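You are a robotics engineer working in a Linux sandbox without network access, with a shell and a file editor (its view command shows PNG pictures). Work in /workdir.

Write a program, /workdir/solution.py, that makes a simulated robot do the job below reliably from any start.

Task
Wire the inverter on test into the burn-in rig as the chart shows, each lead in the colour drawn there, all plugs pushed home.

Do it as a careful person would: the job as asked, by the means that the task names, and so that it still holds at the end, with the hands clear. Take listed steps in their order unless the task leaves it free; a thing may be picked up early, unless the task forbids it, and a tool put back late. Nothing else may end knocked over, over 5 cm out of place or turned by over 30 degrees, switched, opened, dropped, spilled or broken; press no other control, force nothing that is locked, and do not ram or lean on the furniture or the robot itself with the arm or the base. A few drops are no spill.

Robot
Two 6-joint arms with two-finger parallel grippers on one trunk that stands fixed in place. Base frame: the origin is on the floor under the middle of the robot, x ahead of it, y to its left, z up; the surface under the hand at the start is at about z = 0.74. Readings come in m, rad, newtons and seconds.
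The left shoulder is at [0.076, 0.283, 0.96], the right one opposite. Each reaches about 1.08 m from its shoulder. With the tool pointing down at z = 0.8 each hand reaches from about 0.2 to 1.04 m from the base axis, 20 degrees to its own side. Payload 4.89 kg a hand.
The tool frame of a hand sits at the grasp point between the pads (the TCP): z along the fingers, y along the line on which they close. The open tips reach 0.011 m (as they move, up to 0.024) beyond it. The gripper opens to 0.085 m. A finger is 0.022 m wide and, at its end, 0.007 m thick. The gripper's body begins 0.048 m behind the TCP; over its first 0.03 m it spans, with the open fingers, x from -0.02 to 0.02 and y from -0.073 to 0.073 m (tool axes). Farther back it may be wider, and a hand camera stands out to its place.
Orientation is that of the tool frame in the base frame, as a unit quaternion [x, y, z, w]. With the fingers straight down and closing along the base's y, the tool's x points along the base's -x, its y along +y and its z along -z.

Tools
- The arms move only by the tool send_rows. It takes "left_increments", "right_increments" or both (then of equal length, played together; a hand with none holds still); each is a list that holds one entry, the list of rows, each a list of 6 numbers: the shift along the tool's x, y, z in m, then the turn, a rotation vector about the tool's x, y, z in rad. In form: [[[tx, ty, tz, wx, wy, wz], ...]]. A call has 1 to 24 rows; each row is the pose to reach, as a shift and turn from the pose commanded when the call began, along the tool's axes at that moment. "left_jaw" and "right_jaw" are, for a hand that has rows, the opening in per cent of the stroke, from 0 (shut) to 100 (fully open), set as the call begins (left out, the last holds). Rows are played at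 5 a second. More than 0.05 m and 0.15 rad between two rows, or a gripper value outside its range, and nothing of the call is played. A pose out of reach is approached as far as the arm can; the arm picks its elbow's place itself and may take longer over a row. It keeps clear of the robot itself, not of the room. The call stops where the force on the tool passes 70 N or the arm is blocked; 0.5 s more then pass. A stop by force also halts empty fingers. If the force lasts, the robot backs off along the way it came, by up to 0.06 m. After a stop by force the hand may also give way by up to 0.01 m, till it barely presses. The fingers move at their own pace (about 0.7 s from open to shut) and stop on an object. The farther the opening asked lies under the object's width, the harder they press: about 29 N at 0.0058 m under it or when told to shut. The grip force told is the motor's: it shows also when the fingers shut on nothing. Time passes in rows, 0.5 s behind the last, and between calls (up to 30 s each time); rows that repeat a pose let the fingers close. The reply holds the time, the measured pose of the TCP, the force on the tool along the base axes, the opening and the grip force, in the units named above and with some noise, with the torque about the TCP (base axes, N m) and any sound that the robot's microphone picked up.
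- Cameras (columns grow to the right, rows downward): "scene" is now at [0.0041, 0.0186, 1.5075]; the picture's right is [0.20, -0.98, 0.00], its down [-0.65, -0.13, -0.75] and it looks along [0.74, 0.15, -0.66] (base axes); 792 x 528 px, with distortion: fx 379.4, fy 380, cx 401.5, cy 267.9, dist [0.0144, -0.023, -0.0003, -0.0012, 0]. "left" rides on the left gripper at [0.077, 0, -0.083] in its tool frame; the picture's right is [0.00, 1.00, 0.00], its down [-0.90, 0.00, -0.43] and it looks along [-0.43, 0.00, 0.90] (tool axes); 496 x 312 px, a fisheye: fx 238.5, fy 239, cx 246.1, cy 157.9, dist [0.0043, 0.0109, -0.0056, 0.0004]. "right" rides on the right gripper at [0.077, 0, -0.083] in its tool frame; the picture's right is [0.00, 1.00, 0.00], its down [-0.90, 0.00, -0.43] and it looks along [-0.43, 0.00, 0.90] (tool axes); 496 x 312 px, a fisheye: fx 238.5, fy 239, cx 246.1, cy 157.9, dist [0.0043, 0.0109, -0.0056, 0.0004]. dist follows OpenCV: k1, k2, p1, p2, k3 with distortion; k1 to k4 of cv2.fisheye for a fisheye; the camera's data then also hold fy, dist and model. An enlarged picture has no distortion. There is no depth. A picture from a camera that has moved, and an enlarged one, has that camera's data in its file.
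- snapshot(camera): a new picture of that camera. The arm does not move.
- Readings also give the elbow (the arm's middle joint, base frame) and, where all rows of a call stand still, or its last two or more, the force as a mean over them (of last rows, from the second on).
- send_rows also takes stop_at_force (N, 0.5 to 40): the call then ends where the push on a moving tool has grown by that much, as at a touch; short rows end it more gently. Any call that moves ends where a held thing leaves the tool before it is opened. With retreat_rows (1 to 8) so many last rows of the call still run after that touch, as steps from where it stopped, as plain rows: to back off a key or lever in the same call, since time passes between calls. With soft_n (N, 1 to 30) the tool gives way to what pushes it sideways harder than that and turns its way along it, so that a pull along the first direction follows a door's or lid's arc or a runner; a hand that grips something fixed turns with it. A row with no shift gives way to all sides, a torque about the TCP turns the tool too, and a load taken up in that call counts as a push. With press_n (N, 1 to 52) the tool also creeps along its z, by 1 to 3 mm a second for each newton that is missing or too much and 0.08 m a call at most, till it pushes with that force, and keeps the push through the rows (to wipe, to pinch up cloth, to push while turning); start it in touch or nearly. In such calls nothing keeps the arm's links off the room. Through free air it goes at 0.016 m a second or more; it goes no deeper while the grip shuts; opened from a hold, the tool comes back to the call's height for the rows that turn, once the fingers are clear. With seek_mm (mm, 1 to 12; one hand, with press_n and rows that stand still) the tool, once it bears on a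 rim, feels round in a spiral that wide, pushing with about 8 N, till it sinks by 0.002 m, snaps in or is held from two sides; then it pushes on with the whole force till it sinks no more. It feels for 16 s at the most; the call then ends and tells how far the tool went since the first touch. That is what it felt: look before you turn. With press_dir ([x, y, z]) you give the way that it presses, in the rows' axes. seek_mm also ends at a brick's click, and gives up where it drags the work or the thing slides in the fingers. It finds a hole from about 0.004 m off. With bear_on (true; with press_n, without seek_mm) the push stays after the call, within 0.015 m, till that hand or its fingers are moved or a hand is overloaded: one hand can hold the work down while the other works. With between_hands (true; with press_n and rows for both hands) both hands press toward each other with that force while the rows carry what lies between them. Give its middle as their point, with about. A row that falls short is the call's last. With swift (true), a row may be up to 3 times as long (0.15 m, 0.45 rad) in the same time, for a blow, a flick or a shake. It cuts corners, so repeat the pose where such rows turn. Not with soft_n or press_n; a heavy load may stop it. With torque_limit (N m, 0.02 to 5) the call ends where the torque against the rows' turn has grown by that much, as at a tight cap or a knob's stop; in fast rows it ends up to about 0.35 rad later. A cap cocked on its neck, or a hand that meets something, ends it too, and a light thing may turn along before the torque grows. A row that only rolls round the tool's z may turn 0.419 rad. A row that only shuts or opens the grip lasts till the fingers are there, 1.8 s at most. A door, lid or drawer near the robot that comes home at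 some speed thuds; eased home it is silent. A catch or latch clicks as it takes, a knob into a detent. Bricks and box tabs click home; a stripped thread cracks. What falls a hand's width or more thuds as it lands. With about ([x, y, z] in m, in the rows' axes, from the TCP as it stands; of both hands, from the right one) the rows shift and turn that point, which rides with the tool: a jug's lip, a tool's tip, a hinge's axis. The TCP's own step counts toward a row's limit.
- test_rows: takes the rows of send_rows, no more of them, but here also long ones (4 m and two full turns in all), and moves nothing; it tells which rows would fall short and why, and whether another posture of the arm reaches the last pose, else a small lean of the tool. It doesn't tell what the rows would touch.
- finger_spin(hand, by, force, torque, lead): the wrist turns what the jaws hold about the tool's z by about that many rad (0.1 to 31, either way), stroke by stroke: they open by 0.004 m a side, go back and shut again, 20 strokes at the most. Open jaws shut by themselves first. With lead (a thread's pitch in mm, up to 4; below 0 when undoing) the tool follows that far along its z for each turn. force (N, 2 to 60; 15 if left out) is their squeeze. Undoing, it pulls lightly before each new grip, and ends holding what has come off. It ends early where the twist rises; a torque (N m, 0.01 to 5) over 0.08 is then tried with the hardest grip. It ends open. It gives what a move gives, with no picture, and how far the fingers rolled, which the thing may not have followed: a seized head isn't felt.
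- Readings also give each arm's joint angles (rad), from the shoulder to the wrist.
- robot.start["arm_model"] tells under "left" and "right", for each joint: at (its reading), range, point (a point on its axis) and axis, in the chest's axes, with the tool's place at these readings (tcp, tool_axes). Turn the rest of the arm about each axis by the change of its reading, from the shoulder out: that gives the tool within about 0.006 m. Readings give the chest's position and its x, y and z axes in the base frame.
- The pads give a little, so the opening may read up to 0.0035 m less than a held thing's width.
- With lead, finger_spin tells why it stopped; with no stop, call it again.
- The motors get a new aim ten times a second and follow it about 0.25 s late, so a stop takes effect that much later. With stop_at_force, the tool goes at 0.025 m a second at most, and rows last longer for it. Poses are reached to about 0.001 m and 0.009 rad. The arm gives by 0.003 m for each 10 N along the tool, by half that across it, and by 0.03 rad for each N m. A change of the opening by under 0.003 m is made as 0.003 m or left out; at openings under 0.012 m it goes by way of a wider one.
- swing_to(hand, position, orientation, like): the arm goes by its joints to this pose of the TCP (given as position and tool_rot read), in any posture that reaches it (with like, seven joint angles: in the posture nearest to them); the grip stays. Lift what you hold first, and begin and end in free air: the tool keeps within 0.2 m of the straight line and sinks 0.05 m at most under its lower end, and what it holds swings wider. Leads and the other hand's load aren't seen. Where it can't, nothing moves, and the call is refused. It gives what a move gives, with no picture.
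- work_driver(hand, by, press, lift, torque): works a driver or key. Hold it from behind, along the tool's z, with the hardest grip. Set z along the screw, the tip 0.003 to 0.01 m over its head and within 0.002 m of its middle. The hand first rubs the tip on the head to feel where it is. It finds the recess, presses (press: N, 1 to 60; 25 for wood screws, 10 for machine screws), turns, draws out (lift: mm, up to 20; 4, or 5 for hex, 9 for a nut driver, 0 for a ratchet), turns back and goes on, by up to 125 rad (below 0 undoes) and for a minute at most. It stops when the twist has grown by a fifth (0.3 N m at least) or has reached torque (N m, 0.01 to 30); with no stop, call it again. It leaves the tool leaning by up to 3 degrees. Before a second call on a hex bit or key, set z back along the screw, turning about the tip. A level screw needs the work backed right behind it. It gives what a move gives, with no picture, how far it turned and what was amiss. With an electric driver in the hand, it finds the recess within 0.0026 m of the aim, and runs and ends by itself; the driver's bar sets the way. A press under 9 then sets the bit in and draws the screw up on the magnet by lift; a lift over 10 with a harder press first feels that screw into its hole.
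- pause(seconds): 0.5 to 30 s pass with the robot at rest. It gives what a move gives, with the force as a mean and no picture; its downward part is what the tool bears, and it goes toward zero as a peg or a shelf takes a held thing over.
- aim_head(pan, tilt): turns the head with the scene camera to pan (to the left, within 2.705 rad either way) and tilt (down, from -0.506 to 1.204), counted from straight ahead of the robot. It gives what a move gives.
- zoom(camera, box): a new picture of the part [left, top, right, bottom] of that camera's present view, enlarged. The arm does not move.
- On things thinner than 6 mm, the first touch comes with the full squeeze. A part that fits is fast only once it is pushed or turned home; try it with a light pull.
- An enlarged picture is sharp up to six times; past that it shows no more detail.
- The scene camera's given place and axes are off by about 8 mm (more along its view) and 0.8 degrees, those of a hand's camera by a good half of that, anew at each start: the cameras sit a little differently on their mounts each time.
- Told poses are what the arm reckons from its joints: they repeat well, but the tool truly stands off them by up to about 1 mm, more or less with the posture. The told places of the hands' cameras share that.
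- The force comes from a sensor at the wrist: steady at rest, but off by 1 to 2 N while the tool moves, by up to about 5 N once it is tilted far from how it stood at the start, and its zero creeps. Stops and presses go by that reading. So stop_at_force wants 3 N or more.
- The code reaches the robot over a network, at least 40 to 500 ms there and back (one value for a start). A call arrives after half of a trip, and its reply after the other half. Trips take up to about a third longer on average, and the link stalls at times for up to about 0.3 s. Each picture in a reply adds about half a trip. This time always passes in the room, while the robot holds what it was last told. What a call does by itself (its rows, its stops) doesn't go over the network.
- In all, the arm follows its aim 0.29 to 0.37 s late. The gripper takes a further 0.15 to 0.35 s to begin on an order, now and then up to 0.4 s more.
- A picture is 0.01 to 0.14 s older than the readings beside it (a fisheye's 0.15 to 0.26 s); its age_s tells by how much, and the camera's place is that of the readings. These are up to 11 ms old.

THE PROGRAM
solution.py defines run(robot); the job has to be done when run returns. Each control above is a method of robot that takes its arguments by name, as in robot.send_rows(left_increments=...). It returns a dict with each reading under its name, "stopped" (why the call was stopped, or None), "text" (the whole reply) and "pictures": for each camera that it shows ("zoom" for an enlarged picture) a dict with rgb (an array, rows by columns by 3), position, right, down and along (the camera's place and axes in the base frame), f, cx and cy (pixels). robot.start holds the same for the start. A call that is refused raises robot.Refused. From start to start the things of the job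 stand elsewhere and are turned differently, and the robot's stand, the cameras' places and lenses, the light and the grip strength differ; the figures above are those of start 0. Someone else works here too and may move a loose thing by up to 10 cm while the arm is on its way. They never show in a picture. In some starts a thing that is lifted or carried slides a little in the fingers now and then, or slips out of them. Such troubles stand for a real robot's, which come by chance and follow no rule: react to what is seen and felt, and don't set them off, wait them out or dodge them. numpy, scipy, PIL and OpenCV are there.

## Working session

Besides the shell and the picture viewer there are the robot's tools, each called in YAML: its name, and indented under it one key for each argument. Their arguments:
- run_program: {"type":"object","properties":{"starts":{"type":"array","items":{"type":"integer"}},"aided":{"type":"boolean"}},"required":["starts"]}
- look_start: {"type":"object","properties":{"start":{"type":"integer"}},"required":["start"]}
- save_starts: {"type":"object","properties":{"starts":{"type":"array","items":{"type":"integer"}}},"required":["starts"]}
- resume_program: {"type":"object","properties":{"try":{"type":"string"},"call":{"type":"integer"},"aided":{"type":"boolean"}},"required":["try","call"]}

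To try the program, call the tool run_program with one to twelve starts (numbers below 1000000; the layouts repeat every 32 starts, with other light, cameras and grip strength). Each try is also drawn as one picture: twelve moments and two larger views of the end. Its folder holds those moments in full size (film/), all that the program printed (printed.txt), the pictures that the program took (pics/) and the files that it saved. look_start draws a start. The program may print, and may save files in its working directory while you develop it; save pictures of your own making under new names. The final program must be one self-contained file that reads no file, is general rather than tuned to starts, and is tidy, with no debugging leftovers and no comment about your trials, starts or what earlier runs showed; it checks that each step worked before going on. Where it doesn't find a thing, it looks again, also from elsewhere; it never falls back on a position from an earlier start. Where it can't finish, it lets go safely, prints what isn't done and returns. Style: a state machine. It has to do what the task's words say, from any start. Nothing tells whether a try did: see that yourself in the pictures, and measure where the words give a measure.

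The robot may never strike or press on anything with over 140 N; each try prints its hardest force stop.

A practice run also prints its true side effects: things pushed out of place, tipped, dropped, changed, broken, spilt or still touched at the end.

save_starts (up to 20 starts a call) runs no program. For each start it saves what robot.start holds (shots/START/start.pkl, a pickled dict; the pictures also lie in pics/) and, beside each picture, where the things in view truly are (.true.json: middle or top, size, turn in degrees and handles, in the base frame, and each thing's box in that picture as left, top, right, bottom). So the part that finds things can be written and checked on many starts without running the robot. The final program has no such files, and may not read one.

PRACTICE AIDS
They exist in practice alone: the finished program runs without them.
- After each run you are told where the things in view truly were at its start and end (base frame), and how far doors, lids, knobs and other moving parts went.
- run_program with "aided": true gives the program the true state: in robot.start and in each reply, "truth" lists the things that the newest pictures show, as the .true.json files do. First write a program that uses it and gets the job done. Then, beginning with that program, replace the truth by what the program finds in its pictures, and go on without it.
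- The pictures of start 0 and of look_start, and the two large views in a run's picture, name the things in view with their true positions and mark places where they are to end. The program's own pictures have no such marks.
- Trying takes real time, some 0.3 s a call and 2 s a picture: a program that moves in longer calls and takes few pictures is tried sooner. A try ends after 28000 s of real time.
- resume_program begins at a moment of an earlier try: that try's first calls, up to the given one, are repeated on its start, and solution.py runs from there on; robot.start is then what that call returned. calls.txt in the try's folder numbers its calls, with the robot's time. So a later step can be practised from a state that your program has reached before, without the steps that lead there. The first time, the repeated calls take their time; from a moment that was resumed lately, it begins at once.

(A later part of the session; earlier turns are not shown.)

```bash
cd /workdir && cat src/a_head.py src/c_robot.py
```

```text
"""Wires the inverter on test into the burn-in rig.

The scene camera surveys the bench, and a hand's camera guides each grasp and each
insertion.  The job itself is the state machine in the class Job.
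"""
import itertools
from dataclasses import dataclass

import cv2
import numpy as np
from scipy import ndimage
from scipy.optimize import least_squares
from scipy.spatial import cKDTree
from scipy.spatial.transform import Rotation

UP = np.array([0.0, 0.0, 1.0])

# The rig.  Its twelve sockets, from left to right: name, colour, distance from the first.
SOCKETS = [
    ("supply +", "red", 0.0), ("supply -", "black", 0.050),
    ("ammeter IN", "red", 0.141), ("ammeter OUT", "red", 0.189),
    ("inverter DC-", "black", 0.263), ("inverter DC+", "red", 0.309),
    ("inverter L", "brown", 0.375), ("inverter N", "blue", 0.421),
    ("inverter EARTH", "green", 0.467),
    ("load L", "brown", 0.545), ("load N", "blue", 0.595), ("load EARTH", "green", 0.645),
]
NAME, COLOUR, OFFSET = zip(*SOCKETS)
CHART = [(0, 2), (1, 4), (3, 5), (6, 9), (7, 10), (8, 11)]
COLOURS = ("red", "black", "brown", "blue", "green")
SOCKET_HEIGHT = 0.042
DISC_RADIUS = 0.010
RING_RADIUS = 0.0028
RIG_HEIGHT = 0.130
RIG_HALF_WIDTH = 0.39
BENCH_HEIGHT = 0.74
BENCH_DEPTH = 0.28

# A lead.  Places along a plug count from its middle toward its pin.
TAIL, SHOULDER, WAIST, FACE, TIP = -0.028, -0.018, -0.009, 0.012, 0.028
TAIL_RADIUS, NECK_RADIUS, BODY_RADIUS, RIM_RADIUS = 0.0026, 0.0040, 0.0060, 0.0054
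CABLE_RADIUS, CABLE_LENGTH = 0.002, 0.35

# The hands.
STROKE = 0.085
FINGER_REACH = 0.024
FINGER_HALF_WIDTH = 0.011
FINGER_THICKNESS = 0.007
FINGERTIP_MARK = np.array([FINGER_HALF_WIDTH, 0.0, 0.0202])
MOUNT_DOUBT = [0.006, 0.006, 0.012, 0.01, 0.01, 0.01]
WORK_TILT, PRESS_TILT = 0.25, 0.04
ARM_FOOT = np.array([0.06, 0.42])
ARM_REACH = 0.90
WRIST_LENGTH = 0.25
ARM_GIVE = 0.00022
ARM_SAG = 0.15

# The job: how far a seated plug may seem to stand out, and how many tries a socket may take.
HOME_GAP = 0.0025
PATIENCE = 12


def unit(v):
    return v / np.linalg.norm(v, axis=-1, keepdims=True)


def heading(yaw):
    return np.stack([np.cos(yaw), np.sin(yaw), np.zeros_like(yaw)], -1)


def wrapped(angle):
    return (angle + np.pi) % (2 * np.pi) - np.pi


def ramp(value, zero, one):
    return np.clip((value - zero) / (one - zero), 0, 1)


def turned(rotvec):
    return Rotation.from_rotvec(rotvec).as_matrix()


def pointing(yaw, tilt):
    """The tool's axes when its fingers point down, leaning by `tilt` toward `yaw`."""
    return turned(yaw * UP) @ turned([0, -tilt, 0]) @ np.diag([-1.0, 1.0, -1.0])


@dataclass
class Pose:
    position: np.ndarray
    axes: np.ndarray

    @property
    def yaw(self):
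        return np.arctan2(-self.axes[0, 1], self.axes[1, 1])

    def shifted(self, shift):
        return Pose(self.position + shift, self.axes)

    def local(self, points):
        return (points - self.position) @ self.axes

    def outer(self, points):
        return self.position + points @ self.axes.T


@dataclass
class Rig:
    """The row of sockets: its middle, and the way that plugs go in."""
    middle: np.ndarray
    yaw: float = 0.0

    @property
    def inward(self):
        return heading(self.yaw)

    @property
    def left(self):
        return heading(self.yaw + np.pi / 2)

    @property
    def sockets(self):
        return self.middle + np.outer(OFFSET[-1] / 2 - np.array(OFFSET), self.left)

    @property
    def bench(self):
        return self.middle[2] - SOCKET_HEIGHT

    def depth(self, points):
        """How far points lie behind the panels; below zero in front of them."""
        return (points - self.middle) @ self.inward

    def on_bench(self, depth, left, height=0.0):
        return self.middle + depth * self.inward + left * self.left + (height - SOCKET_HEIGHT) * UP

    def seated(self, socket):
        """The plug as it sits when it is home in this socket."""
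        return Plug(COLOUR[socket], self.sockets[socket] - FACE * self.inward, self.inward)


@dataclass(eq=False)
class Plug:
    colour: str
    middle: np.ndarray
    axis: np.ndarray

    @property
    def yaw(self):
        return np.arctan2(self.axis[1], self.axis[0])

    def at(self, along):
        return self.middle + np.multiply.outer(along, self.axis)

    def seen_from(self, pose):
        return Plug(self.colour, pose.local(self.middle), self.axis @ pose.axes)

    def carried_by(self, pose):
        return Plug(self.colour, pose.outer(self.middle), pose.axes @ self.axis)



# ---------------------------------------------------------------- the robot

class Camera:
    """Takes enlarged pictures; `fix` is the error of its mounting, as far as it is known."""

    def __init__(self, robot, name):
        picture = robot.start["pictures"][name]
        self.robot, self.name, self.fix = robot, name, np.zeros(6)
        self.f, self.centre = picture["f"], np.array([picture["cx"], picture["cy"]])
        self.size = np.array(picture["rgb"].shape[1::-1])
        self.fisheye = picture.get("model") == "fisheye"

    def look(self, pose, points):
        """A view of the box round these points, for the camera standing at `pose`."""
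        local = pose.local(np.array(points))
        radius = np.linalg.norm(local[:, :2], axis=1, keepdims=True) + 1e-9
        angle = np.minimum(np.arctan2(radius, local[:, 2:]), 1.3)
        pixels = self.centre + self.f * local[:, :2] / radius * (angle if self.fisheye else np.tan(angle))
        low = np.clip(pixels.min(0), 0, self.size - 40)
        high = np.clip(pixels.max(0), low + 40, self.size)
        box = [int(edge) for edge in (*low, *high)]
        return View(self.robot.zoom(camera=self.name, box=box)["pictures"]["zoom"], self.fix)


class Arm:
    """An arm with its gripper and its camera.  `rig` is the rig as that camera sees it."""

    def __init__(self, robot, name):
        self.robot, self.name, self.side = robot, name, 1 if name == "left" else -1
        self.foot = ARM_FOOT * [1, self.side]
        self.camera, self.rig, self.yaw, self.snapped = Camera(robot, name), None, 0.0, False
        self.idle_force = np.zeros(3)
        self._read(robot.start)
        eye = camera_pose(robot.start["pictures"][name])
        self.mount = Pose(self.pose.local(eye.position), self.pose.axes.T @ eye.axes)

    def _read(self, reply):
        self.pose = Pose(np.array(reply[f"{self.name}_position"]),
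                         Rotation.from_quat(reply[f"{self.name}_tool_rot"]).as_matrix())
        self.yaw += wrapped(self.pose.yaw - self.yaw)
        self.force = np.array(reply[f"{self.name}_ft_force"]) - self.idle_force
        self.width = reply[f"{self.name}_width"]
        self.stopped = reply["stopped"]
        self.snapped |= "snap" in reply["text"]

    def tare(self):
        """Counts forces and sounds from now on."""
        self.idle_force = self.idle_force + self.force
        self.force, self.snapped = np.zeros(3), False

    def _send(self, rows, opening=None, **options):
        options[f"{self.name}_increments"] = [np.asarray(rows, float).tolist()]
        if opening is not None:
            options[f"{self.name}_jaw"] = 100 * opening / STROKE
        self._read(self.robot.send_rows(**options))

    def wrist(self, pose):
        return (pose.position - WRIST_LENGTH * pose.axes[:, 2])[:2] - self.foot

    def roll(self, pose):
        """How far the wrist is rolled at this pose."""
        return wrapped(pose.yaw - np.arctan2(*self.wrist(pose)[::-1]))

    def reaches(self, pose):
        return np.linalg.norm(self.wrist(pose)) < ARM_REACH and abs(self.roll(pose)) < 2.8

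    def _route(self, goals, paces):
        """Poses that lead through the goals without winding the wrist past its ends."""
        route, start, yaw = [], self.pose, self.yaw
        for goal, pace in zip(goals, np.broadcast_to(paces, len(goals))):
            turn = np.arctan2(*self.wrist(goal)[::-1]) + self.roll(goal) - yaw
            lean = Rotation.from_matrix((turned(turn * UP) @ start.axes).T @ goal.axes).as_rotvec()
            shift = goal.position - start.position
            count = int(0.98 + max(np.linalg.norm(shift) / pace,
                                   (abs(turn) + np.linalg.norm(lean)) / np.clip(5 * pace, 0.03, 0.14)))
            route += [Pose(start.position + share * shift,
                           turned(share * turn * UP) @ start.axes @ turned(share * lean))
                      for share in np.arange(1, count + 1) / count]
            start, yaw = goal, yaw + turn
        return route

    def move(self, *goals, pace=0.045, opening=None, **options):
        """Goes through the goals by `pace` metres a row.  Tells whether nothing stopped it."""
        route = self._route(goals, pace) + [goals[-1]]
        for first in range(0, len(route), 20):
            rows = [[*self.pose.local(pose.position),
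                     *Rotation.from_matrix(self.pose.axes.T @ pose.axes).as_rotvec()]
                    for pose in route[first:first + 20]]
            if first:
                lead = np.multiply.outer([1 / 3, 2 / 3], rows[0])
                rows = [*lead, *rows]
            self._send(rows, opening, **options)
            if self.stopped:
                return False
        return True

    def settle(self, goal):
        """Takes out what is left of the way to the goal."""
        for _ in range(2):
            if np.linalg.norm(goal.position - self.pose.position) > 0.0005:
                self.move(goal, pace=0.01)

    def set_jaws(self, opening, shift=np.zeros(3)):
        self._send([[*shift @ self.pose.axes, 0, 0, 0]] * 3, opening)

    def relax(self):
        """Yields to the force on the tool, so that the hand does not spring when it opens."""
        for _ in range(2):
            if np.linalg.norm(self.force) > 6:
                self.move(self.pose.shifted(ARM_GIVE * self.force), pace=0.003)

    def seek(self, direction):
        """Feels round for a hole in what the held pin bears on, and pushes the pin in."""
        self._send(np.zeros((3, 6)), press_n=15, seek_mm=5, press_dir=(direction @ self.pose.axes).tolist())

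    def drive(self, line, held_at, way, length, limit):
        """Pushes the held plug along `way` till it snaps, by `length` and with `limit` N at most.

        Under load the arm sags and swerves, which would cock the pin.  So each step leads
        the tool's point `held_at` back to its height at the pose `line`, and yields sideways.
        """
        start, side = line.outer(held_at), np.cross(UP, way)
        height = start[2]
        for _ in range(16):
            now, last = self.pose.outer(held_at), self.snapped
            if (now - start) @ way > length or -self.force @ way > (20 if last else limit):
                break
            height += ARM_GIVE * (self.force[2] - np.clip(self.force[2], -2.5, 2.5))
            step = 0.002 if last else 0.003
            shift = (step * way + (height - now[2] + ARM_SAG * step) * UP
                     + 0.7 * ARM_GIVE * (self.force @ side) * side)
            turn = Rotation.from_matrix(self.pose.axes.T @ line.axes).as_rotvec()
            self._send([[*shift @ self.pose.axes, *turn]] * 3, about=held_at.tolist())
            print("   drive", (1e3 * (self.pose.outer(held_at) - start)).round(1), self.force.round(1), self.width, self.snapped)  # dev
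            if last or self.stopped:
                break
        self.relax()

    def park(self):
        """Takes the hand out of the scene camera's view of the bench."""
        goal = Pose(np.array([0.5, 0.62 * self.side, BENCH_HEIGHT + 0.26]), pointing(0.0, 0.0))
        if np.linalg.norm(goal.position - self.pose.position) > 0.02:
            self.travel(goal)

    def travel(self, *goals, **options):
        """Goes to the goals by way of a height that clears the rig."""
        level = BENCH_HEIGHT + RIG_HEIGHT + 0.045
        ends = [end.shifted(max(level - end.position[2], 0) * UP) for end in (self.pose, goals[0])]
        return self.move(*ends, *goals, **options)

    def look_down(self, eye, tilt, points):
        """Takes the camera to `eye`, high over the bench, and looks at the points."""
        axes = pointing(self.rig.yaw, tilt)
        self.travel(Pose(eye - axes @ self.mount.position, axes), opening=STROKE)
        return self.look(points)

    def look(self, points):
        """Lets the arm come to rest, since pictures lag behind the readings, and takes a view."""
        self._read(self.robot.pause(seconds=0.5))
        eye = Pose(self.pose.outer(self.mount.position), self.pose.axes @ self.mount.axes)
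        return self.camera.look(eye, points)


def around(points, margin):
    """The points, each with its neighbours at this distance along the base's axes."""
    return (np.atleast_2d(points)[:, None] + margin * np.vstack([np.eye(3), -np.eye(3)])).reshape(-1, 3)
```

```bash
cd /workdir && cat src/e_job.py src/z_dev.py build.py
```

```text
# ---------------------------------------------------------------- the job

class Job:
    """The state machine.  Each state is a method that returns the next, or None at the end."""

    def __init__(self, robot):
        self.robot = robot
        self.arms = [Arm(robot, "left"), Arm(robot, "right")]
        self.scene, self.scene_pose, self.scene_sighting = Camera(robot, "scene"), None, None
        self.rig, self.plan, self.loose, self.gaps = None, None, [], {}
        self.pushed, self.tries, self.searches = set(), np.zeros(12, int), 0
        self.arm = self.plug = self.socket = self.grip = self.overhead = None
        self.held = self.hole = self.clearance = self.misses = None

    @property
    def filled(self):
        return set(self.gaps)

    def run(self):
        state, refusals = self.locate_rig, 0
        while state and refusals < 5:
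            try:
                state = state()
            except self.robot.Refused as refusal:
                print(f"The robot refused a call: {refusal}")
                refusals += 1
                state = self.let_go if self.arm and refusals < 4 else self.give_up

    def report(self, what):
        print(f"{NAME[self.socket]}: {what}")

    # ---- finding the rig

    def locate_rig(self):
        for arm in self.arms:
            arm.park()
        for pan, tilt in ((0.0, 0.72), (0.15, 0.6), (-0.15, 0.85)):
            self.robot.aim_head(pan=pan, tilt=tilt)
            self.scene_pose = camera_pose(self.robot.snapshot(camera="scene")["pictures"]["scene"])
            for distance in (0.83, 0.7, 1.0):
                guess = Rig(np.array([distance, 0.0, BENCH_HEIGHT + SOCKET_HEIGHT]))
                view = self.scene.look(self.scene_pose, around(guess.sockets, 0.15))
                self.scene_sighting = sight(view, guess, 0.12, 0.4)
                if len(self.scene_sighting[1]) >= 6:
                    self.rig, _, _ = adjust([self.scene_sighting], guess, [0.3, 0.3, 0.005, 0.1])
                    return self.calibrate
        print("The rig's sockets were not found.")
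        return self.give_up

    def calibrate(self):
        """Finds how each camera sits on its mount, and with that the rig's exact place."""
        for arm in self.arms:
            if not any(self.calibrate_hand(arm, back) for back in (0.11, 0.14, 0.17)):
                print(f"The {arm.name} hand's camera did not find the sockets.")
                return self.give_up
            arm.park()
        self.rig = Rig(np.mean([arm.rig.middle for arm in self.arms], 0),
                       np.mean([arm.rig.yaw for arm in self.arms]))
        _, self.scene.fix, _ = adjust([self.scene_sighting], self.rig, [1e-5] * 4)
        return self.survey

    def calibrate_hand(self, arm, back):
        """Looks at the sockets from several sides, and at the fingertips.  Tells whether all agrees."""
        rig, sightings, doubt = self.rig, [], [0.03, 0.03, 0.005, 0.05]
        for left, height, tilt, yaw in ((0.05, 0.12, 0.4, 0.5), (0.12, 0.10, 0.7, 0.0),
                                        (0.22, 0.15, 0.3, 0.0), (0.30, 0.12, 0.4, -0.5)):
            pose = Pose(rig.on_bench(-back, left * arm.side, height), pointing(rig.yaw + yaw * arm.side, tilt))
            (arm.move if sightings else arm.travel)(pose, opening=STROKE)
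            near = rig.on_bench(0, (left + 0.15 * yaw) * arm.side, SOCKET_HEIGHT)
            view = arm.look(around([near + 0.11 * way * rig.left for way in (-1, 1)], 0.04))
            sightings.append(sight(view, rig, 0.04, 0.06))
        print([len(s[1]) for s in sightings], len(self.scene_sighting[1]))  # dev
        sightings = [sighting for sighting in sightings if sighting[1]]
        if len(sightings) < 3:
            return False
        _, arm.camera.fix, _ = adjust(sightings, rig, doubt)
        arm.move(Pose(rig.on_bench(-0.2, 0.4 * arm.side, 0.15), pointing(rig.yaw, -0.1)), opening=0.0)
        arm.set_jaws(0.0)
        mark = arm.pose.outer(FINGERTIP_MARK)
        view = arm.look(around(mark, 0.025))
        arm.rig, arm.camera.fix, misfit = adjust(sightings, rig, doubt,
                                                 [(view, mark, find_fingertips(view, arm.pose))])
        print(arm.rig, arm.camera.fix, misfit)  # dev
        return misfit < 0.8

    # ---- finding the plugs

    def missing(self, colour):
        """How many plugs of this colour are neither in a socket nor found on the bench."""
        return (sum(COLOUR[i] == colour for i in range(12) if i not in self.gaps)
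                - sum(plug.colour == colour for plug in self.loose))

    def gather(self, plan, views):
        """Adds the missing plugs that the map shows.  Tells whether all are found now."""
        for colour in filter(self.missing, COLOURS):
            new = [plug for plug in loose_plugs(plan, views, colour)
                   if all(np.linalg.norm(plug.middle - known.middle) > 0.01 for known in self.loose)]
            self.loose += new[:self.missing(colour)]
        self.plan.add_pins(self.loose)
        return not any(map(self.missing, COLOURS))

    def survey(self):
        """Finds which sockets are filled and where the loose plugs lie."""
        for arm in self.arms:
            arm.park()
        rig = self.rig
        views = [self.scene.look(self.scene_pose, [rig.on_bench(depth, left + side) for side in (-0.21, 0.21)
                                                   for depth in (-0.33, 0.1)])
                 for left in (0.0, 0.38, -0.38)]
        self.plan = Plan(views, rig, rig.on_bench(-0.36, -0.6), rig.on_bench(0.05, 0.6), 0.001)
        self.gaps = {i: gap for i in range(12) if (gap := standing_out(views, rig, i)) is not None}
        print("filled", {i: round(1e3 * g, 1) for i, g in self.gaps.items()})  # dev
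        self.pushed &= self.filled
        self.loose = []
        return self.choose if self.gather(self.plan, views) or self.searches >= PATIENCE else self.search

    def search(self):
        """Looks for the missing plugs from above, with the hands' cameras."""
        self.searches += 1
        print("Missing: ", [c for c in COLOURS if self.missing(c)])  # dev
        near = np.mean([OFFSET[-1] / 2 - OFFSET[i] for i in range(12) if self.missing(COLOUR[i])])
        for left in sorted((0.36, 0.12, -0.12, -0.36), key=lambda left: abs(left - near)):
            arm = self.arms[left < 0]
            self.arms[left > 0].park()
            if self.gather(self.map_from_above(arm, left), [self.overhead]):
                break
        for arm in self.arms:
            arm.park()
        return self.choose

    def map_from_above(self, arm, left):
        """A hand's map of the whole depth of the bench at this place along the rig."""
        spot = arm.rig.on_bench(-BENCH_DEPTH / 2, left)
        self.overhead = arm.look_down(spot - 0.02 * arm.rig.inward + 0.35 * UP, -0.1, around(spot, 0.17))
        return Plan([self.overhead], arm.rig, spot - 0.17, spot + 0.17, 0.001)

    def choose(self):
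        for socket in self.unseated():
            if self.tries[socket] < PATIENCE:
                self.socket, self.arm = socket, self.nearest_arm([self.rig.seated(socket)])
                self.tries[socket] += 1
                return self.reach_back
        options = [option for option in moves(self.plan, self.loose, self.filled)
                   if self.tries[option[2]] < PATIENCE]
        if not options:
            return self.give_up if self.unseated() or len(self.filled) < 12 else self.finish
        _, self.plug, self.socket = min(options, key=lambda option: option[0] + 0.5 * self.tries[option[2]])
        self.arm = self.nearest_arm([self.plug, self.rig.seated(self.socket)])
        self.tries[self.socket] += 1
        print("==", self.socket, self.arm.name, self.plug.middle, round(np.degrees(self.plug.yaw)), [(round(o[0], 1), o[2]) for o in options])  # dev
        return self.inspect

    def unseated(self):
        """The sockets whose plugs stand out, or were neither heard nor felt to go home."""
        return [socket for socket, gap in self.gaps.items() if gap > HOME_GAP or socket not in self.pushed]

    def nearest_arm(self, plugs):
        poses = [Grip(plug.middle, plug.yaw, WORK_TILT, 0).pose(self.rig.bench) for plug in plugs]
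        return min(self.arms, key=lambda arm: max(np.linalg.norm(arm.wrist(pose)) for pose in poses))

    # ---- picking a plug up

    def find_again(self, plan):
        """Finds the chosen plug in the hand's map.  Tells whether it is still there."""
        gaps = {found: np.linalg.norm(found.middle - self.plug.middle) for found in plan.plugs(self.plug.colour)}
        if min(gaps.values(), default=1) > 0.015:
            self.report("the plug is no longer where it was seen")
            return False
        self.loose.remove(self.plug)
        self.plug, _ = fit_plug([self.overhead], min(gaps, key=gaps.get), [0.002, 0.002, 0.0002, 0.1, 0.005])
        self.loose.append(self.plug)
        plan.add_pins(self.loose)
        return True

    def inspect(self):
        """Looks at the plug from above, and picks a grip on it."""
        arm, rig, spot = self.arm, self.arm.rig, self.plug.at(WAIST)
        self.overhead = arm.look_down(spot - 0.04 * rig.inward + 0.26 * UP, 0.1, around(spot, 0.06))
        plan = Plan([self.overhead], rig, spot - 0.055, spot + 0.055, 0.0005)
        if not self.find_again(plan):
            return self.survey
        self.grip, cost = plug_grip(plan, self.plug, fixed_things(rig, self.filled))
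        print("inspect", self.plug.middle, self.grip, round(cost, 2))  # dev
        if cost > 0.7 + 0.3 * self.tries[self.socket] or not arm.reaches(self.grip.pose(rig.bench)):
            return self.draw_clear
        return self.grasp

    def set_down_fingers(self, grip):
        """Lowers the open fingers till they touch.  Tells whether that was the bench."""
        arm, pose = self.arm, grip.pose(self.arm.rig.bench)
        arm.move(pose.shifted(0.006 * UP), pose.shifted(-0.004 * UP), pace=[0.005, 0.0013],
                 opening=grip.opening, stop_at_force=4)
        print("touch", arm.pose.position - pose.position, bool(arm.stopped))  # dev
        if arm.pose.position[2] > pose.position[2] + 0.0055:
            self.report("the fingers came down on something")
            return False
        return True

    def draw_clear(self):
        """Draws a plug that the fingers cannot get at out into the open, by its cable."""
        self.report("no room to grip the plug, drawing it clear")
        arm = min(self.arms, key=lambda arm: np.linalg.norm(self.plug.middle[:2] - arm.foot))
        if arm is not self.arm:
            self.arm.park()
        self.arm, rig = arm, arm.rig
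        plan = self.map_from_above(arm, (self.plug.middle - rig.middle) @ rig.left)
        if not self.find_again(plan):
            return self.survey
        mate = next(sum(line) - self.socket for line in CHART if self.socket in line)
        anchor = rig.seated(mate).at(TAIL) if mate in self.filled else None
        shift = plan_shift(plan, self.plug, fixed_things(rig, self.filled), arm, rig.sockets[self.socket], anchor)
        if shift is None:
            return self.survey
        start, goal = (grip.pose(rig.bench) for grip in shift)
        arm.travel(start.shifted(0.06 * UP), start.shifted(0.03 * UP), opening=shift[0].opening)
        if self.set_down_fingers(shift[0]):
            arm.set_jaws(0.0, 0.0005 * UP)
            print("cable", arm.width)  # dev
            if 0.001 < arm.width < 0.007:
                arm.move(start.shifted(0.008 * UP), goal.shifted(0.008 * UP), goal.shifted(0.002 * UP),
                         pace=[0.004, 0.01, 0.003], stop_at_force=8)
                print("drawn", arm.pose.position - goal.position, arm.force, arm.width, bool(arm.stopped))  # dev
        return self.let_go

    def grasp(self):
        arm, rig = self.arm, self.arm.rig
        hover = self.grip.pose(rig.bench).shifted(0.03 * UP)
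        arm.travel(hover.shifted(0.03 * UP), hover, opening=self.grip.opening + 0.004)
        view = arm.look(around(self.plug.at(np.array([TAIL, FACE])), 0.012))
        plug, agreement = fit_plug([self.overhead, view], self.plug, [0.002, 0.002, 0.0004, 0.05, 0.007])
        raised, better = fit_plug([self.overhead, view], self.plug, [0.002, 0.002, 0.004, 0.05, 0.2], 0.005)
        print("hover", plug.middle - self.plug.middle, round(plug.axis[2], 3), round(agreement, 2), "raised", raised.middle - self.plug.middle, round(raised.axis[2], 3), round(better, 2))  # dev
        if better > agreement + 0.15:
            plug = raised
        if fit_plug([view], plug, [0.001, 0.001, 0.001, 0.02, 0.02])[1] < 0.25:
            self.report("the plug has moved")
            return self.survey
        if not self.set_down_fingers(self.grip):
            return self.let_go
        arm.set_jaws(0.0, 0.0003 * UP)
        if not 0.0095 < arm.width < 0.0135:
            print("width", arm.width)  # dev
            self.report("the fingers did not close on the plug alone")
            return self.let_go
        self.held, self.misses = centred(plug.seen_from(arm.pose)), 0
        return self.carry

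    # ---- putting it in

    def presenting(self, tip):
        """The pose at which the held plug points straight at the panels with its tip here."""
        axes = pointing(self.arm.rig.yaw, WORK_TILT)
        axes = turned(np.clip(np.cross(axes @ self.held.axis, self.arm.rig.inward), -0.25, 0.15)) @ axes
        return Pose(tip - axes @ self.held.at(TIP), axes)

    def lost_plug(self):
        """The state to go on with if the plug's body has left the fingers, else None."""
        if self.arm.width > 0.009:
            return None
        self.report("the plug slipped out of the fingers")
        return self.put_back if self.arm.width > 0.002 else self.let_go

    def carry(self):
        arm, rig = self.arm, self.arm.rig
        socket = rig.sockets[self.socket]
        arm.move(arm.pose.shifted(0.015 * UP), arm.pose.shifted(0.07 * UP),
                 self.presenting(socket - 0.045 * rig.inward + 0.03 * UP),
                 self.presenting(socket - 0.02 * rig.inward), pace=[0.008, 0.02, 0.025, 0.015])
        print("carried", arm.force, arm.width) if np.linalg.norm(arm.force) > 2.5 or arm.width < 0.011 else 0  # dev
        return self.lost_plug() or self.aim

    def aim(self):
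        """Finds the plug and the hole in one picture."""
        arm, rig = self.arm, self.arm.rig
        socket = rig.sockets[self.socket]
        view = arm.look(around([arm.pose.outer(self.held.at(TAIL - 0.006)), socket], 0.012))
        expected = self.held.carried_by(arm.pose)
        plug, agreement = find_held_plug(view, expected)
        self.held = plug.seen_from(arm.pose)
        if agreement < 0.5 or abs(self.presenting(socket).axes[2] @ self.held.axis) > 0.06:
            self.report("the plug has turned in the fingers")
            return self.put_back
        hole = find_hole(view, rig, socket)
        print("hole", None if hole is None else (hole - socket).round(4)) if hole is None or np.linalg.norm(hole - socket) > 0.001 else 0  # dev
        self.hole = socket if hole is None else hole
        self.clearance = 0.003 + min(2 * np.linalg.norm(plug.at(TIP) - expected.at(TIP)), 0.007)
        return self.enter

    def sunk(self):
        """How far the pin is in its socket."""
        return (self.arm.pose.outer(self.held.at(TIP)) - self.hole) @ self.arm.rig.inward

    def enter(self):
        """Puts the pin half way in, feeling for the hole if it meets the panel."""
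        arm, inward = self.arm, self.arm.rig.inward
        before = self.presenting(self.hole - self.clearance * inward + 0.0003 * UP)
        arm.move(before, pace=0.008)
        arm.settle(before)
        arm.tare()
        if state := self.lost_plug():
            return state
        arm.move(before.shifted((self.clearance + 0.01) * inward), pace=0.0015, stop_at_force=14)
        print("enter", round(self.sunk(), 4), arm.force, bool(arm.stopped))  # dev
        if arm.stopped:
            arm.seek(inward)
            arm.relax()
            print("SEEK", (arm.pose.outer(self.held.at(TIP)) - self.hole).round(4), arm.force, arm.snapped)  # dev
        if self.sunk() > 0.004 or arm.snapped:
            return self.lost_plug() or self.push
        self.report("the pin did not find its hole")
        self.misses += 1
        arm.move(arm.pose.shifted(-0.012 * inward), self.presenting(self.hole - 0.02 * inward), pace=0.006)
        return self.lost_plug() or (self.aim if self.misses < 2 else self.put_back)

    def push(self):
        """Pushes the plug by its body, till it snaps in or the fingers slide on it."""
        arm = self.arm
        line = Pose(arm.pose.position, self.presenting(self.hole).axes)
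        arm.drive(line, self.held.at(WAIST), arm.rig.inward, TIP - FACE + 0.002 - self.sunk(), 28)
        if arm.snapped:
            self.pushed.add(self.socket)
            return self.let_go
        self.gaps[self.socket] = 0.006
        arm.set_jaws(0.022)
        return self.press_home

    def pressing(self):
        """The pose with the fingers behind the shoulder of a plug that stands out, and their middle."""
        rig, gap = self.arm.rig, self.gaps[self.socket]
        behind = rig.seated(self.socket).at(SHOULDER - gap - FINGER_HALF_WIDTH - 0.001)
        pose = Grip(behind, rig.yaw, PRESS_TILT, 0.022).pose(behind[2] - BODY_RADIUS - 0.004)
        return pose, pose.local(behind)

    def reach_back(self):
        self.report("the plug is not quite home")
        self.arm.travel(self.pressing()[0].shifted(0.04 * UP), opening=0.022)
        return self.press_home

    def press_home(self):
        """Shuts the fingers behind the plug's shoulder, where they cannot slide, and pushes on that."""
        arm, (pose, held_at) = self.arm, self.pressing()
        if arm.move(pose, pace=0.005, stop_at_force=6):
            arm.tare()
            arm.set_jaws(0.0)
            print("relief", arm.width)  # dev
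            if arm.width > 0.003:
                line = pose.shifted(0.0005 * min(self.tries[self.socket], 5) * UP)
                arm.drive(line, held_at, arm.rig.inward, self.gaps[self.socket] + 0.007, 45)
                self.pushed.add(self.socket)
        return self.let_go

    def put_back(self):
        """Lays the held plug down where it was picked up."""
        arm = self.arm
        pose = self.grip.pose(arm.rig.bench)
        arm.move(arm.pose.shifted(0.03 * (UP - arm.rig.inward)), pose.shifted(0.07 * UP),
                 pose.shifted(0.035 * UP), pace=[0.015, 0.025, 0.015])
        arm.move(pose.shifted(0.001 * UP), pace=0.004, stop_at_force=5)
        return self.let_go

    def let_go(self):
        self.arm.set_jaws(0.022)
        self.arm.move(self.arm.pose.shifted(0.045 * UP - 0.005 * self.rig.inward), pace=0.015)
        return self.survey

    # ---- the end

    def finish(self):
        print("All six leads are in.")

    def give_up(self):
        undone = [NAME[i] for i in range(12) if i not in self.filled or i in self.unseated()]
        print("Not plugged home:", ", ".join(undone))
        for arm in self.arms:
            arm.park()


def run(robot):
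    Job(robot).run()


def run(robot):
    import time, traceback, pickle, builtins, re, io, os
    np.set_printoptions(precision=4, suppress=True, linewidth=250)
    out = open("log.txt", "w")
    def show(*a):
        line = re.sub(r"np\.(float64|int64|bool_)\(([^()]*)\)", r"\2", " ".join(map(str, a))).replace("array", "")
        line = re.sub(r"(\d\.\d{4})\d+", r"\1", line)
        out.write(line + "\n"); out.flush()
        if re.match(r"[A-Za-z +-]+: |All|Not|The|Trace|Miss", line): builtins.print(f"{spy.n} {spy.clock}", line[:600])
    globals()["print"] = show
    class Spy:
        def __init__(s): s.start, s.Refused, s.n, s.clock, s.zooms = robot.start, robot.Refused, 0, 0, 0
        def __getattr__(s, name):
            def call(**k):
                s.n += 1
                r = getattr(robot, name)(**k)
                s.zooms += name == "zoom"
                s.clock = r.get("clock", s.clock)
                heard = [l for l in r["text"].split("\n") if l.startswith("heard") and l != "heard: snap"]
                if heard: show("   ", s.n, heard)
                if r.get("stopped") and "as much as was asked" not in r["stopped"]: show("   ", s.n, "STOPPED", r["stopped"][:140])
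                return r
            return call
    spy = Spy(); t0 = time.time()
    if robot.start["clock"] > 1:
        folder = open("/workdir/resume.txt").read().strip()
        spy.start = pickle.load(open(f"/workdir/shots/{int(folder.split('start')[-1]) % 32}/start.pkl", "rb"))
    job = Job(spy)
    state = job.locate_rig
    if robot.start["clock"] > 1:
        c = np.load(open("/workdir/resume.txt").read().strip() + "/cal.npz"); R = lambda a: Rig(a[:3], float(a[3]))
        job.rig, job.scene.fix = R(c["rig"]), c["scene"]
        for arm, r, f in zip(job.arms, c["rigs"], c["fixes"]): arm.rig, arm.camera.fix = R(r), f; arm._read(robot.pause(seconds=0.5))
        job.pushed = set(range(12))
        job.scene_pose = camera_pose(spy.snapshot(camera="scene")["pictures"]["scene"])
        state = job.survey
    try:
        while state:
            show(f"[{state.__name__} call {spy.n} zoom {spy.zooms} t {spy.clock} real {time.time() - t0:.0f}]")
            if state.__name__ == "survey":
                np.savez("cal.npz", rig=[*job.rig.middle, job.rig.yaw], scene=job.scene.fix, rigs=[[*a.rig.middle, a.rig.yaw] for a in job.arms], fixes=[a.camera.fix for a in job.arms])
            state = state()
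    except Exception:
        show(traceback.format_exc()[-1500:])
    builtins.print("gaps", [round(1e3 * float(g), 1) for g in job.gaps.values()], "real", round(time.time() - t0))
import sys,re
src=''.join(open(f'/workdir/src/{n}.py').read() for n in ('a_head','b_vision','c_robot','d_plan','e_job'))
open('/workdir/core.py','w').write(src)
if 'final' in sys.argv:
    out=''.join(l for l in src.splitlines(True) if not l.rstrip().endswith('# dev'))
else:
    out=src+open('/workdir/src/z_dev.py').read()
open('/workdir/solution.py','w').write(out)
```

```bash
cd /workdir && cat src/d_plan.py
```

```text
# ---------------------------------------------------------------- grips

@dataclass
class Grip:
    """Fingers set down on the bench on either side of a point."""
    point: np.ndarray
    yaw: float
    tilt: float
    opening: float

    def pose(self, bench):
        axes = pointing(self.yaw, self.tilt)
        height = bench + FINGER_REACH * np.cos(self.tilt) + FINGER_HALF_WIDTH * np.sin(self.tilt)
        return Pose(self.point + axes[:, 2] * (height - self.point[2]) / axes[2, 2], axes)

    def clutter(self, plan, inner):
        """Square millimetres of leads where the fingers go, from `inner` off the middle outward."""
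        along = np.linspace(-1, 1, 25) * (FINGER_HALF_WIDTH + 0.001)
        across = np.arange(inner, self.opening / 2 + FINGER_THICKNESS + 0.0015, 0.001)
        points = (self.point + along[:, None, None] * heading(self.yaw)
                  + np.append(across, -across)[:, None] * heading(self.yaw + np.pi / 2))
        return np.sum(plan.read(plan.taken, plan.flattened(points), 1.0) > 0.6)


def fixed_things(rig, filled):
    """Points on the rig and on the plugs that sit in it."""
    lefts = np.arange(-RIG_HALF_WIDTH, RIG_HALF_WIDTH, 0.01)
    section = [(0, height) for height in np.arange(0, RIG_HEIGHT, 0.01)]
    section += [(depth, RIG_HEIGHT) for depth in np.arange(0, 0.1, 0.02)]
    points = [rig.on_bench(depth, lefts[:, None], height) for depth, height in section]
    points += [around(rig.seated(i).at(np.arange(TAIL, FACE, 0.005)), BODY_RADIUS) for i in filled]
    return np.vstack(points)


def hand_hits(pose, opening, points, margin=0.004):
    """Whether the hand or its camera, at this pose or on the way up from it, meets the points."""
    levels = [-0.2, -0.078, -0.048, -0.02, 0.0, FINGER_REACH]
    half_x = [0.045, 0.038, 0.02, 0.015, FINGER_HALF_WIDTH, FINGER_HALF_WIDTH]
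    half_y = [0.045, 0.073, 0.066, *(opening / 2 + np.array([0.03, 0.015, FINGER_THICKNESS]))]
    points = points[np.linalg.norm((points - pose.position)[:, :2], axis=1) < 0.17]
    x, y, z = pose.local(np.vstack([points - rise * UP for rise in (0, 0.02, 0.04, 0.07)])).T
    fingers = ((z < FINGER_REACH + margin) & (np.abs(x) < np.interp(z, levels, half_x) + margin)
               & (np.abs(y) < np.interp(z, levels, half_y) + margin))
    camera = (z < -0.055) & (z > -0.15) & (x > 0) & (x < 0.11) & (np.abs(y) < 0.035)
    return bool(np.any(fingers | camera))


def plug_grip(plan, plug, fixed):
    """The best grip on a plug's body for putting it in, and its cost, which is under 1 if clear."""
    best, least = None, np.inf
    for along, opening, aside in itertools.product(WAIST + np.array([0, 0.0025, -0.0025, 0.005]),
                                                   (0.022, 0.018), (0, -0.0015, 0.0015)):
        grip = Grip(plug.at(along) + aside * heading(plug.yaw + np.pi / 2), plug.yaw, WORK_TILT, opening)
        cost = (grip.clutter(plan, BODY_RADIUS + 0.002 + abs(aside)) / 25
                + 40 * abs(along - WAIST) + 25 * (0.022 - opening + abs(aside)))
        if cost < least and not hand_hits(grip.pose(plan.rig.bench), opening, fixed):
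            best, least = grip, cost
    return best, least


def cable_grips(plan, plug, cable, fixed, arm):
    """Grips on the cable behind a plug: (cost, grip, length of cable up to the grip)."""
    for index in range(2, len(cable) - 4, 2):
        point, length = cable[index], 0.005 * index
        way = (cable[index - 2] - cable[index + 2]) * [1, 1, 0]
        if (plan.read(plan.shares[plug.colour], cable[index - 2:index + 3]).mean() < 0.4
                or not plan.read(plan.bench, point - 0.015 * plan.rig.inward)):
            continue
        for sense in (1, -1):
            grip = Grip(point, np.arctan2(*(sense * way)[1::-1]), 0.0, 0.018)
            pose = grip.pose(plan.rig.bench)
            if arm.reaches(pose) and not hand_hits(pose, grip.opening, fixed):
                yield grip.clutter(plan, 0.005) / 10 + 15 * length + 0.2 * abs(grip.yaw), grip, length


def plan_shift(plan, plug, fixed, arm, socket, anchor):
    """A way to draw a hemmed-in plug by its cable to open bench: (grip, grip at the goal) or None.

    `anchor` is the tail of the lead's other plug, if that is seated.
    """
    rig = plan.rig
    paths, _, scores = plan.follow(plug, 0.15)[-1]
    cable = paths[scores.argmax()]
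    body = plug.at(np.linspace(TAIL, TIP - 0.01, 8))
    own = plan.near(plug.at(np.linspace(TAIL, TIP, 30)), 0.009) | plan.near(cable, 0.006)
    room = ndimage.distance_transform_edt(~ndimage.binary_opening((plan.taken > 0.6) & ~own)) * plan.step
    steps = np.arange(-0.15, 0.151, 0.01)
    shifts = np.array([(x, y, 0) for x in steps for y in steps if 0.025 < np.hypot(x, y) < 0.16])

    def crowding(points, wide, narrow):
        return ramp(plan.read(room, points).min(1), wide, narrow)

    choices = []
    for cost, grip, length in cable_grips(plan, plug, cable, fixed, arm):
        goals = grip.point + shifts
        way = grip.point + np.linspace(0.1, 1, 20)[:, None] * shifts[:, None]
        cost = (cost + 1.5 * crowding(way, 0.016, 0.004) + 5 * np.linalg.norm(shifts, axis=1)
                + 5 * np.linalg.norm(goals - socket, axis=1) + 20 * (rig.depth(goals) < 0.03 - BENCH_DEPTH))
        if anchor is not None:
            cost += 20 * (np.linalg.norm(goals - anchor, axis=1) > CABLE_LENGTH - length - 0.06)
        for yaw in (plug.yaw, *(rig.yaw + np.linspace(-1, 1, 5))):
            turn = wrapped(yaw - plug.yaw)
            laid = goals[:, None] + (body - grip.point) @ turned(turn * UP).T
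            behind = goals[:, None] + (cable[:round(length / 0.005)] - grip.point) @ turned(turn * UP).T
            total = (cost + 8 * crowding(laid, 0.035, 0.012) + crowding(behind, 0.008, 0.002)
                     + 8 * ramp(rig.depth(laid).max(1), -0.08, -0.04) + abs(turn) * (0.3 + 10 * length)
                     + 2 * max(abs(wrapped(yaw - rig.yaw)) - 0.6, 0))
            for best in np.argsort(total)[:3]:
                choices.append((total[best], grip, Grip(goals[best], grip.yaw + turn, 0.0, grip.opening)))
    for cost, grip, goal in sorted(choices, key=lambda choice: choice[0]):
        poses = [end.pose(rig.bench) for end in (grip, goal)]
        if (cost < 20 and arm.reaches(poses[1]) and not hand_hits(poses[1], goal.opening, fixed)
                and abs(arm.roll(poses[1]) - arm.roll(poses[0])) < np.pi + 0.3):
            print("shift plan", round(cost, 2), grip, goal)  # dev
            return grip, goal
    return None


def centred(held):
    """A plug in the tool's frame, as the closing fingers centre it."""
    return Plug(held.colour, held.middle * [1, 0, 1], unit(held.axis * [1, 0, 1]))


# ---------------------------------------------------------------- what to do next

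def views_of(views, plug):
    """The first of the views that shows the whole plug."""
    ends = around(plug.at(np.array([TAIL, FACE])), 0.012)[None]
    return [view for view in views if np.isfinite(view.sample(ends)).all()][:1] or views[:1]


def loose_plugs(plan, views, colour):
    """The plugs of this colour on the map, the clearest first."""
    fits = [fit_plug(views_of(views, plug), plug, [0.003, 0.003, 0.0003, 0.1, 0.01])
            for plug in plan.plugs(colour)]
    if len(fits) and min(a for _, a in fits) < 0.7: print("   loose", colour, [(p.middle[:2].round(3), round(np.degrees(p.yaw)), round(a, 2)) for p, a in fits])  # dev
    return [plug for plug, agreement in sorted(fits, key=lambda fit: -fit[1]) if agreement > 0.3]


def standing_out(views, rig, socket):
    """How far the plug in a socket is short of home; None if the socket is empty."""
    plug = rig.seated(socket)
    view = views_of(views, plug)[0]
    across = unit(np.cross(plug.axis, plug.middle - view.eye))
    along = np.arange(-0.007, -0.04, -0.0005)
    panel, rgb = (view.sample(plug.at(along) + np.outer(asides, across)[:, None])
                  for asides in ((-0.02, -0.014, 0.014, 0.02), (-0.0047, -0.003, 0, 0.003, 0.0047)))
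    dark = paleness(rgb) < 0.75 * np.percentile(paleness(panel), 60, axis=0)
    if dark[1:4, along > SHOULDER].mean() < 0.7:
        return None
    shares = colour_shares(rgb)
    wide = dark & (sum(shares[other] for other in COLOURS[:1] + COLOURS[2:] if other != plug.colour) < 0.7)
    end = along[np.cumsum((wide[0] & wide[4]) - 0.5).argmax()]
    start = Plug(plug.colour, plug.at(min(end + 0.0205, 0)), plug.axis)
    found, _ = fit_plug([view], start, [0.002, 0.0005, 0.0002, 0.02, 0.005], 0.002)
    print("   seated", socket, round(end, 4), round((plug.middle - found.middle) @ plug.axis, 4)) if not -0.022 < end < -0.018 else 0  # dev
    return (plug.middle - found.middle) @ plug.axis


def leads(plan, loose, filled):
    """Sorts the loose plugs by the lines of the chart: {line: plugs from left to right}."""
    found = {}
    for colour in COLOURS:
        lines = [line for line in CHART if COLOUR[line[0]] == colour and not filled.issuperset(line)]
        lines.sort(key=filled.isdisjoint)
        plugs = sorted((plug for plug in loose if plug.colour == colour), key=lambda plug: -plug.middle[1])
        if len(lines) == 1:
            found[lines[0]] = plugs
        elif lines:
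            ends = [plan.rig.seated(i) for line in lines for i in line if i in filled] + plugs
            links = np.array([plan.links(end, ends) for end in ends]).reshape(len(ends), len(ends))
            print("links", links[np.triu_indices(len(ends), 1)].round(), links.T[np.triu_indices(len(ends), 1)].round())  # dev
            links = np.pad(links + links.T, (0, 4 - len(ends)), constant_values=-30)
            pairing = max((((0, 1), (2, 3)), ((0, 2), (1, 3)), ((0, 3), (1, 2))),
                          key=lambda pairs: sum(links[pair] for pair in pairs))
            for line, pair in zip(lines, pairing):
                found[line] = [plug for plug in plugs if ends.index(plug) in pair]
    return found


def hindrance(rig, line, plugs):
    """How much the finished loop of a line of the chart will be in the way of these plugs."""
    first, second = (rig.seated(i).at(TAIL) for i in line)
    half = np.linalg.norm(second - first) / 2
    sag = np.sqrt(2 * (CABLE_LENGTH / np.pi) ** 2 - half ** 2) - 0.005
    angles = np.linspace(0, np.pi, 40)[:, None]
    loop = (first + second) / 2 + (first - second) / 2 * np.cos(angles) - sag * np.sin(angles) * rig.inward
    total = 0.0
    for plug in plugs:
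        gaps = np.linalg.norm((loop - plug.at(WAIST))[:, :2], axis=1)
        offset = plug.middle - (first + second) / 2
        within = np.hypot(offset @ rig.left / half, min(offset @ rig.inward, 0) / sag) < 1
        total += max(ramp(gaps.min(), 0.045, 0.015), 0.4 * within)
    return total


def moves(plan, loose, filled):
    """The plugs that could go in next: [(cost, plug, socket)].

    A lead that is begun comes first, then the one that leaves the others most room.
    """
    rig, fixed, options = plan.rig, fixed_things(plan.rig, filled), []
    lines = leads(plan, loose, filled)
    harm = {(a, b): hindrance(rig, a, lines[b]) for a, b in itertools.permutations(lines, 2)}
    for line, plugs in lines.items():
        ahead = min(sum(harm[pair] for pair in itertools.combinations((line, *order), 2))
                    for order in itertools.permutations(set(lines) - {line}))
        sockets = [i for i in line if i not in filled]
        pairs = zip(plugs, sockets) if len(plugs) == len(sockets) else itertools.product(plugs, sockets)
        blocked = {plug: min(plug_grip(plan, plug, fixed)[1] / 2, 1) for plug in plugs}
        for plug, socket in pairs:
            way = rig.sockets[socket] - plug.middle
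            crosses = any(0 < (mate.middle - plug.middle)[1] * np.sign(way[1]) < abs(way[1]) + 0.01 for mate in plugs)
            options.append((ahead + 0.5 * (blocked[plug] + sum(blocked.values())) + 0.4 * crosses
                            + np.linalg.norm(way) - 4 * (len(sockets) == 1), plug, socket))
    return options
```

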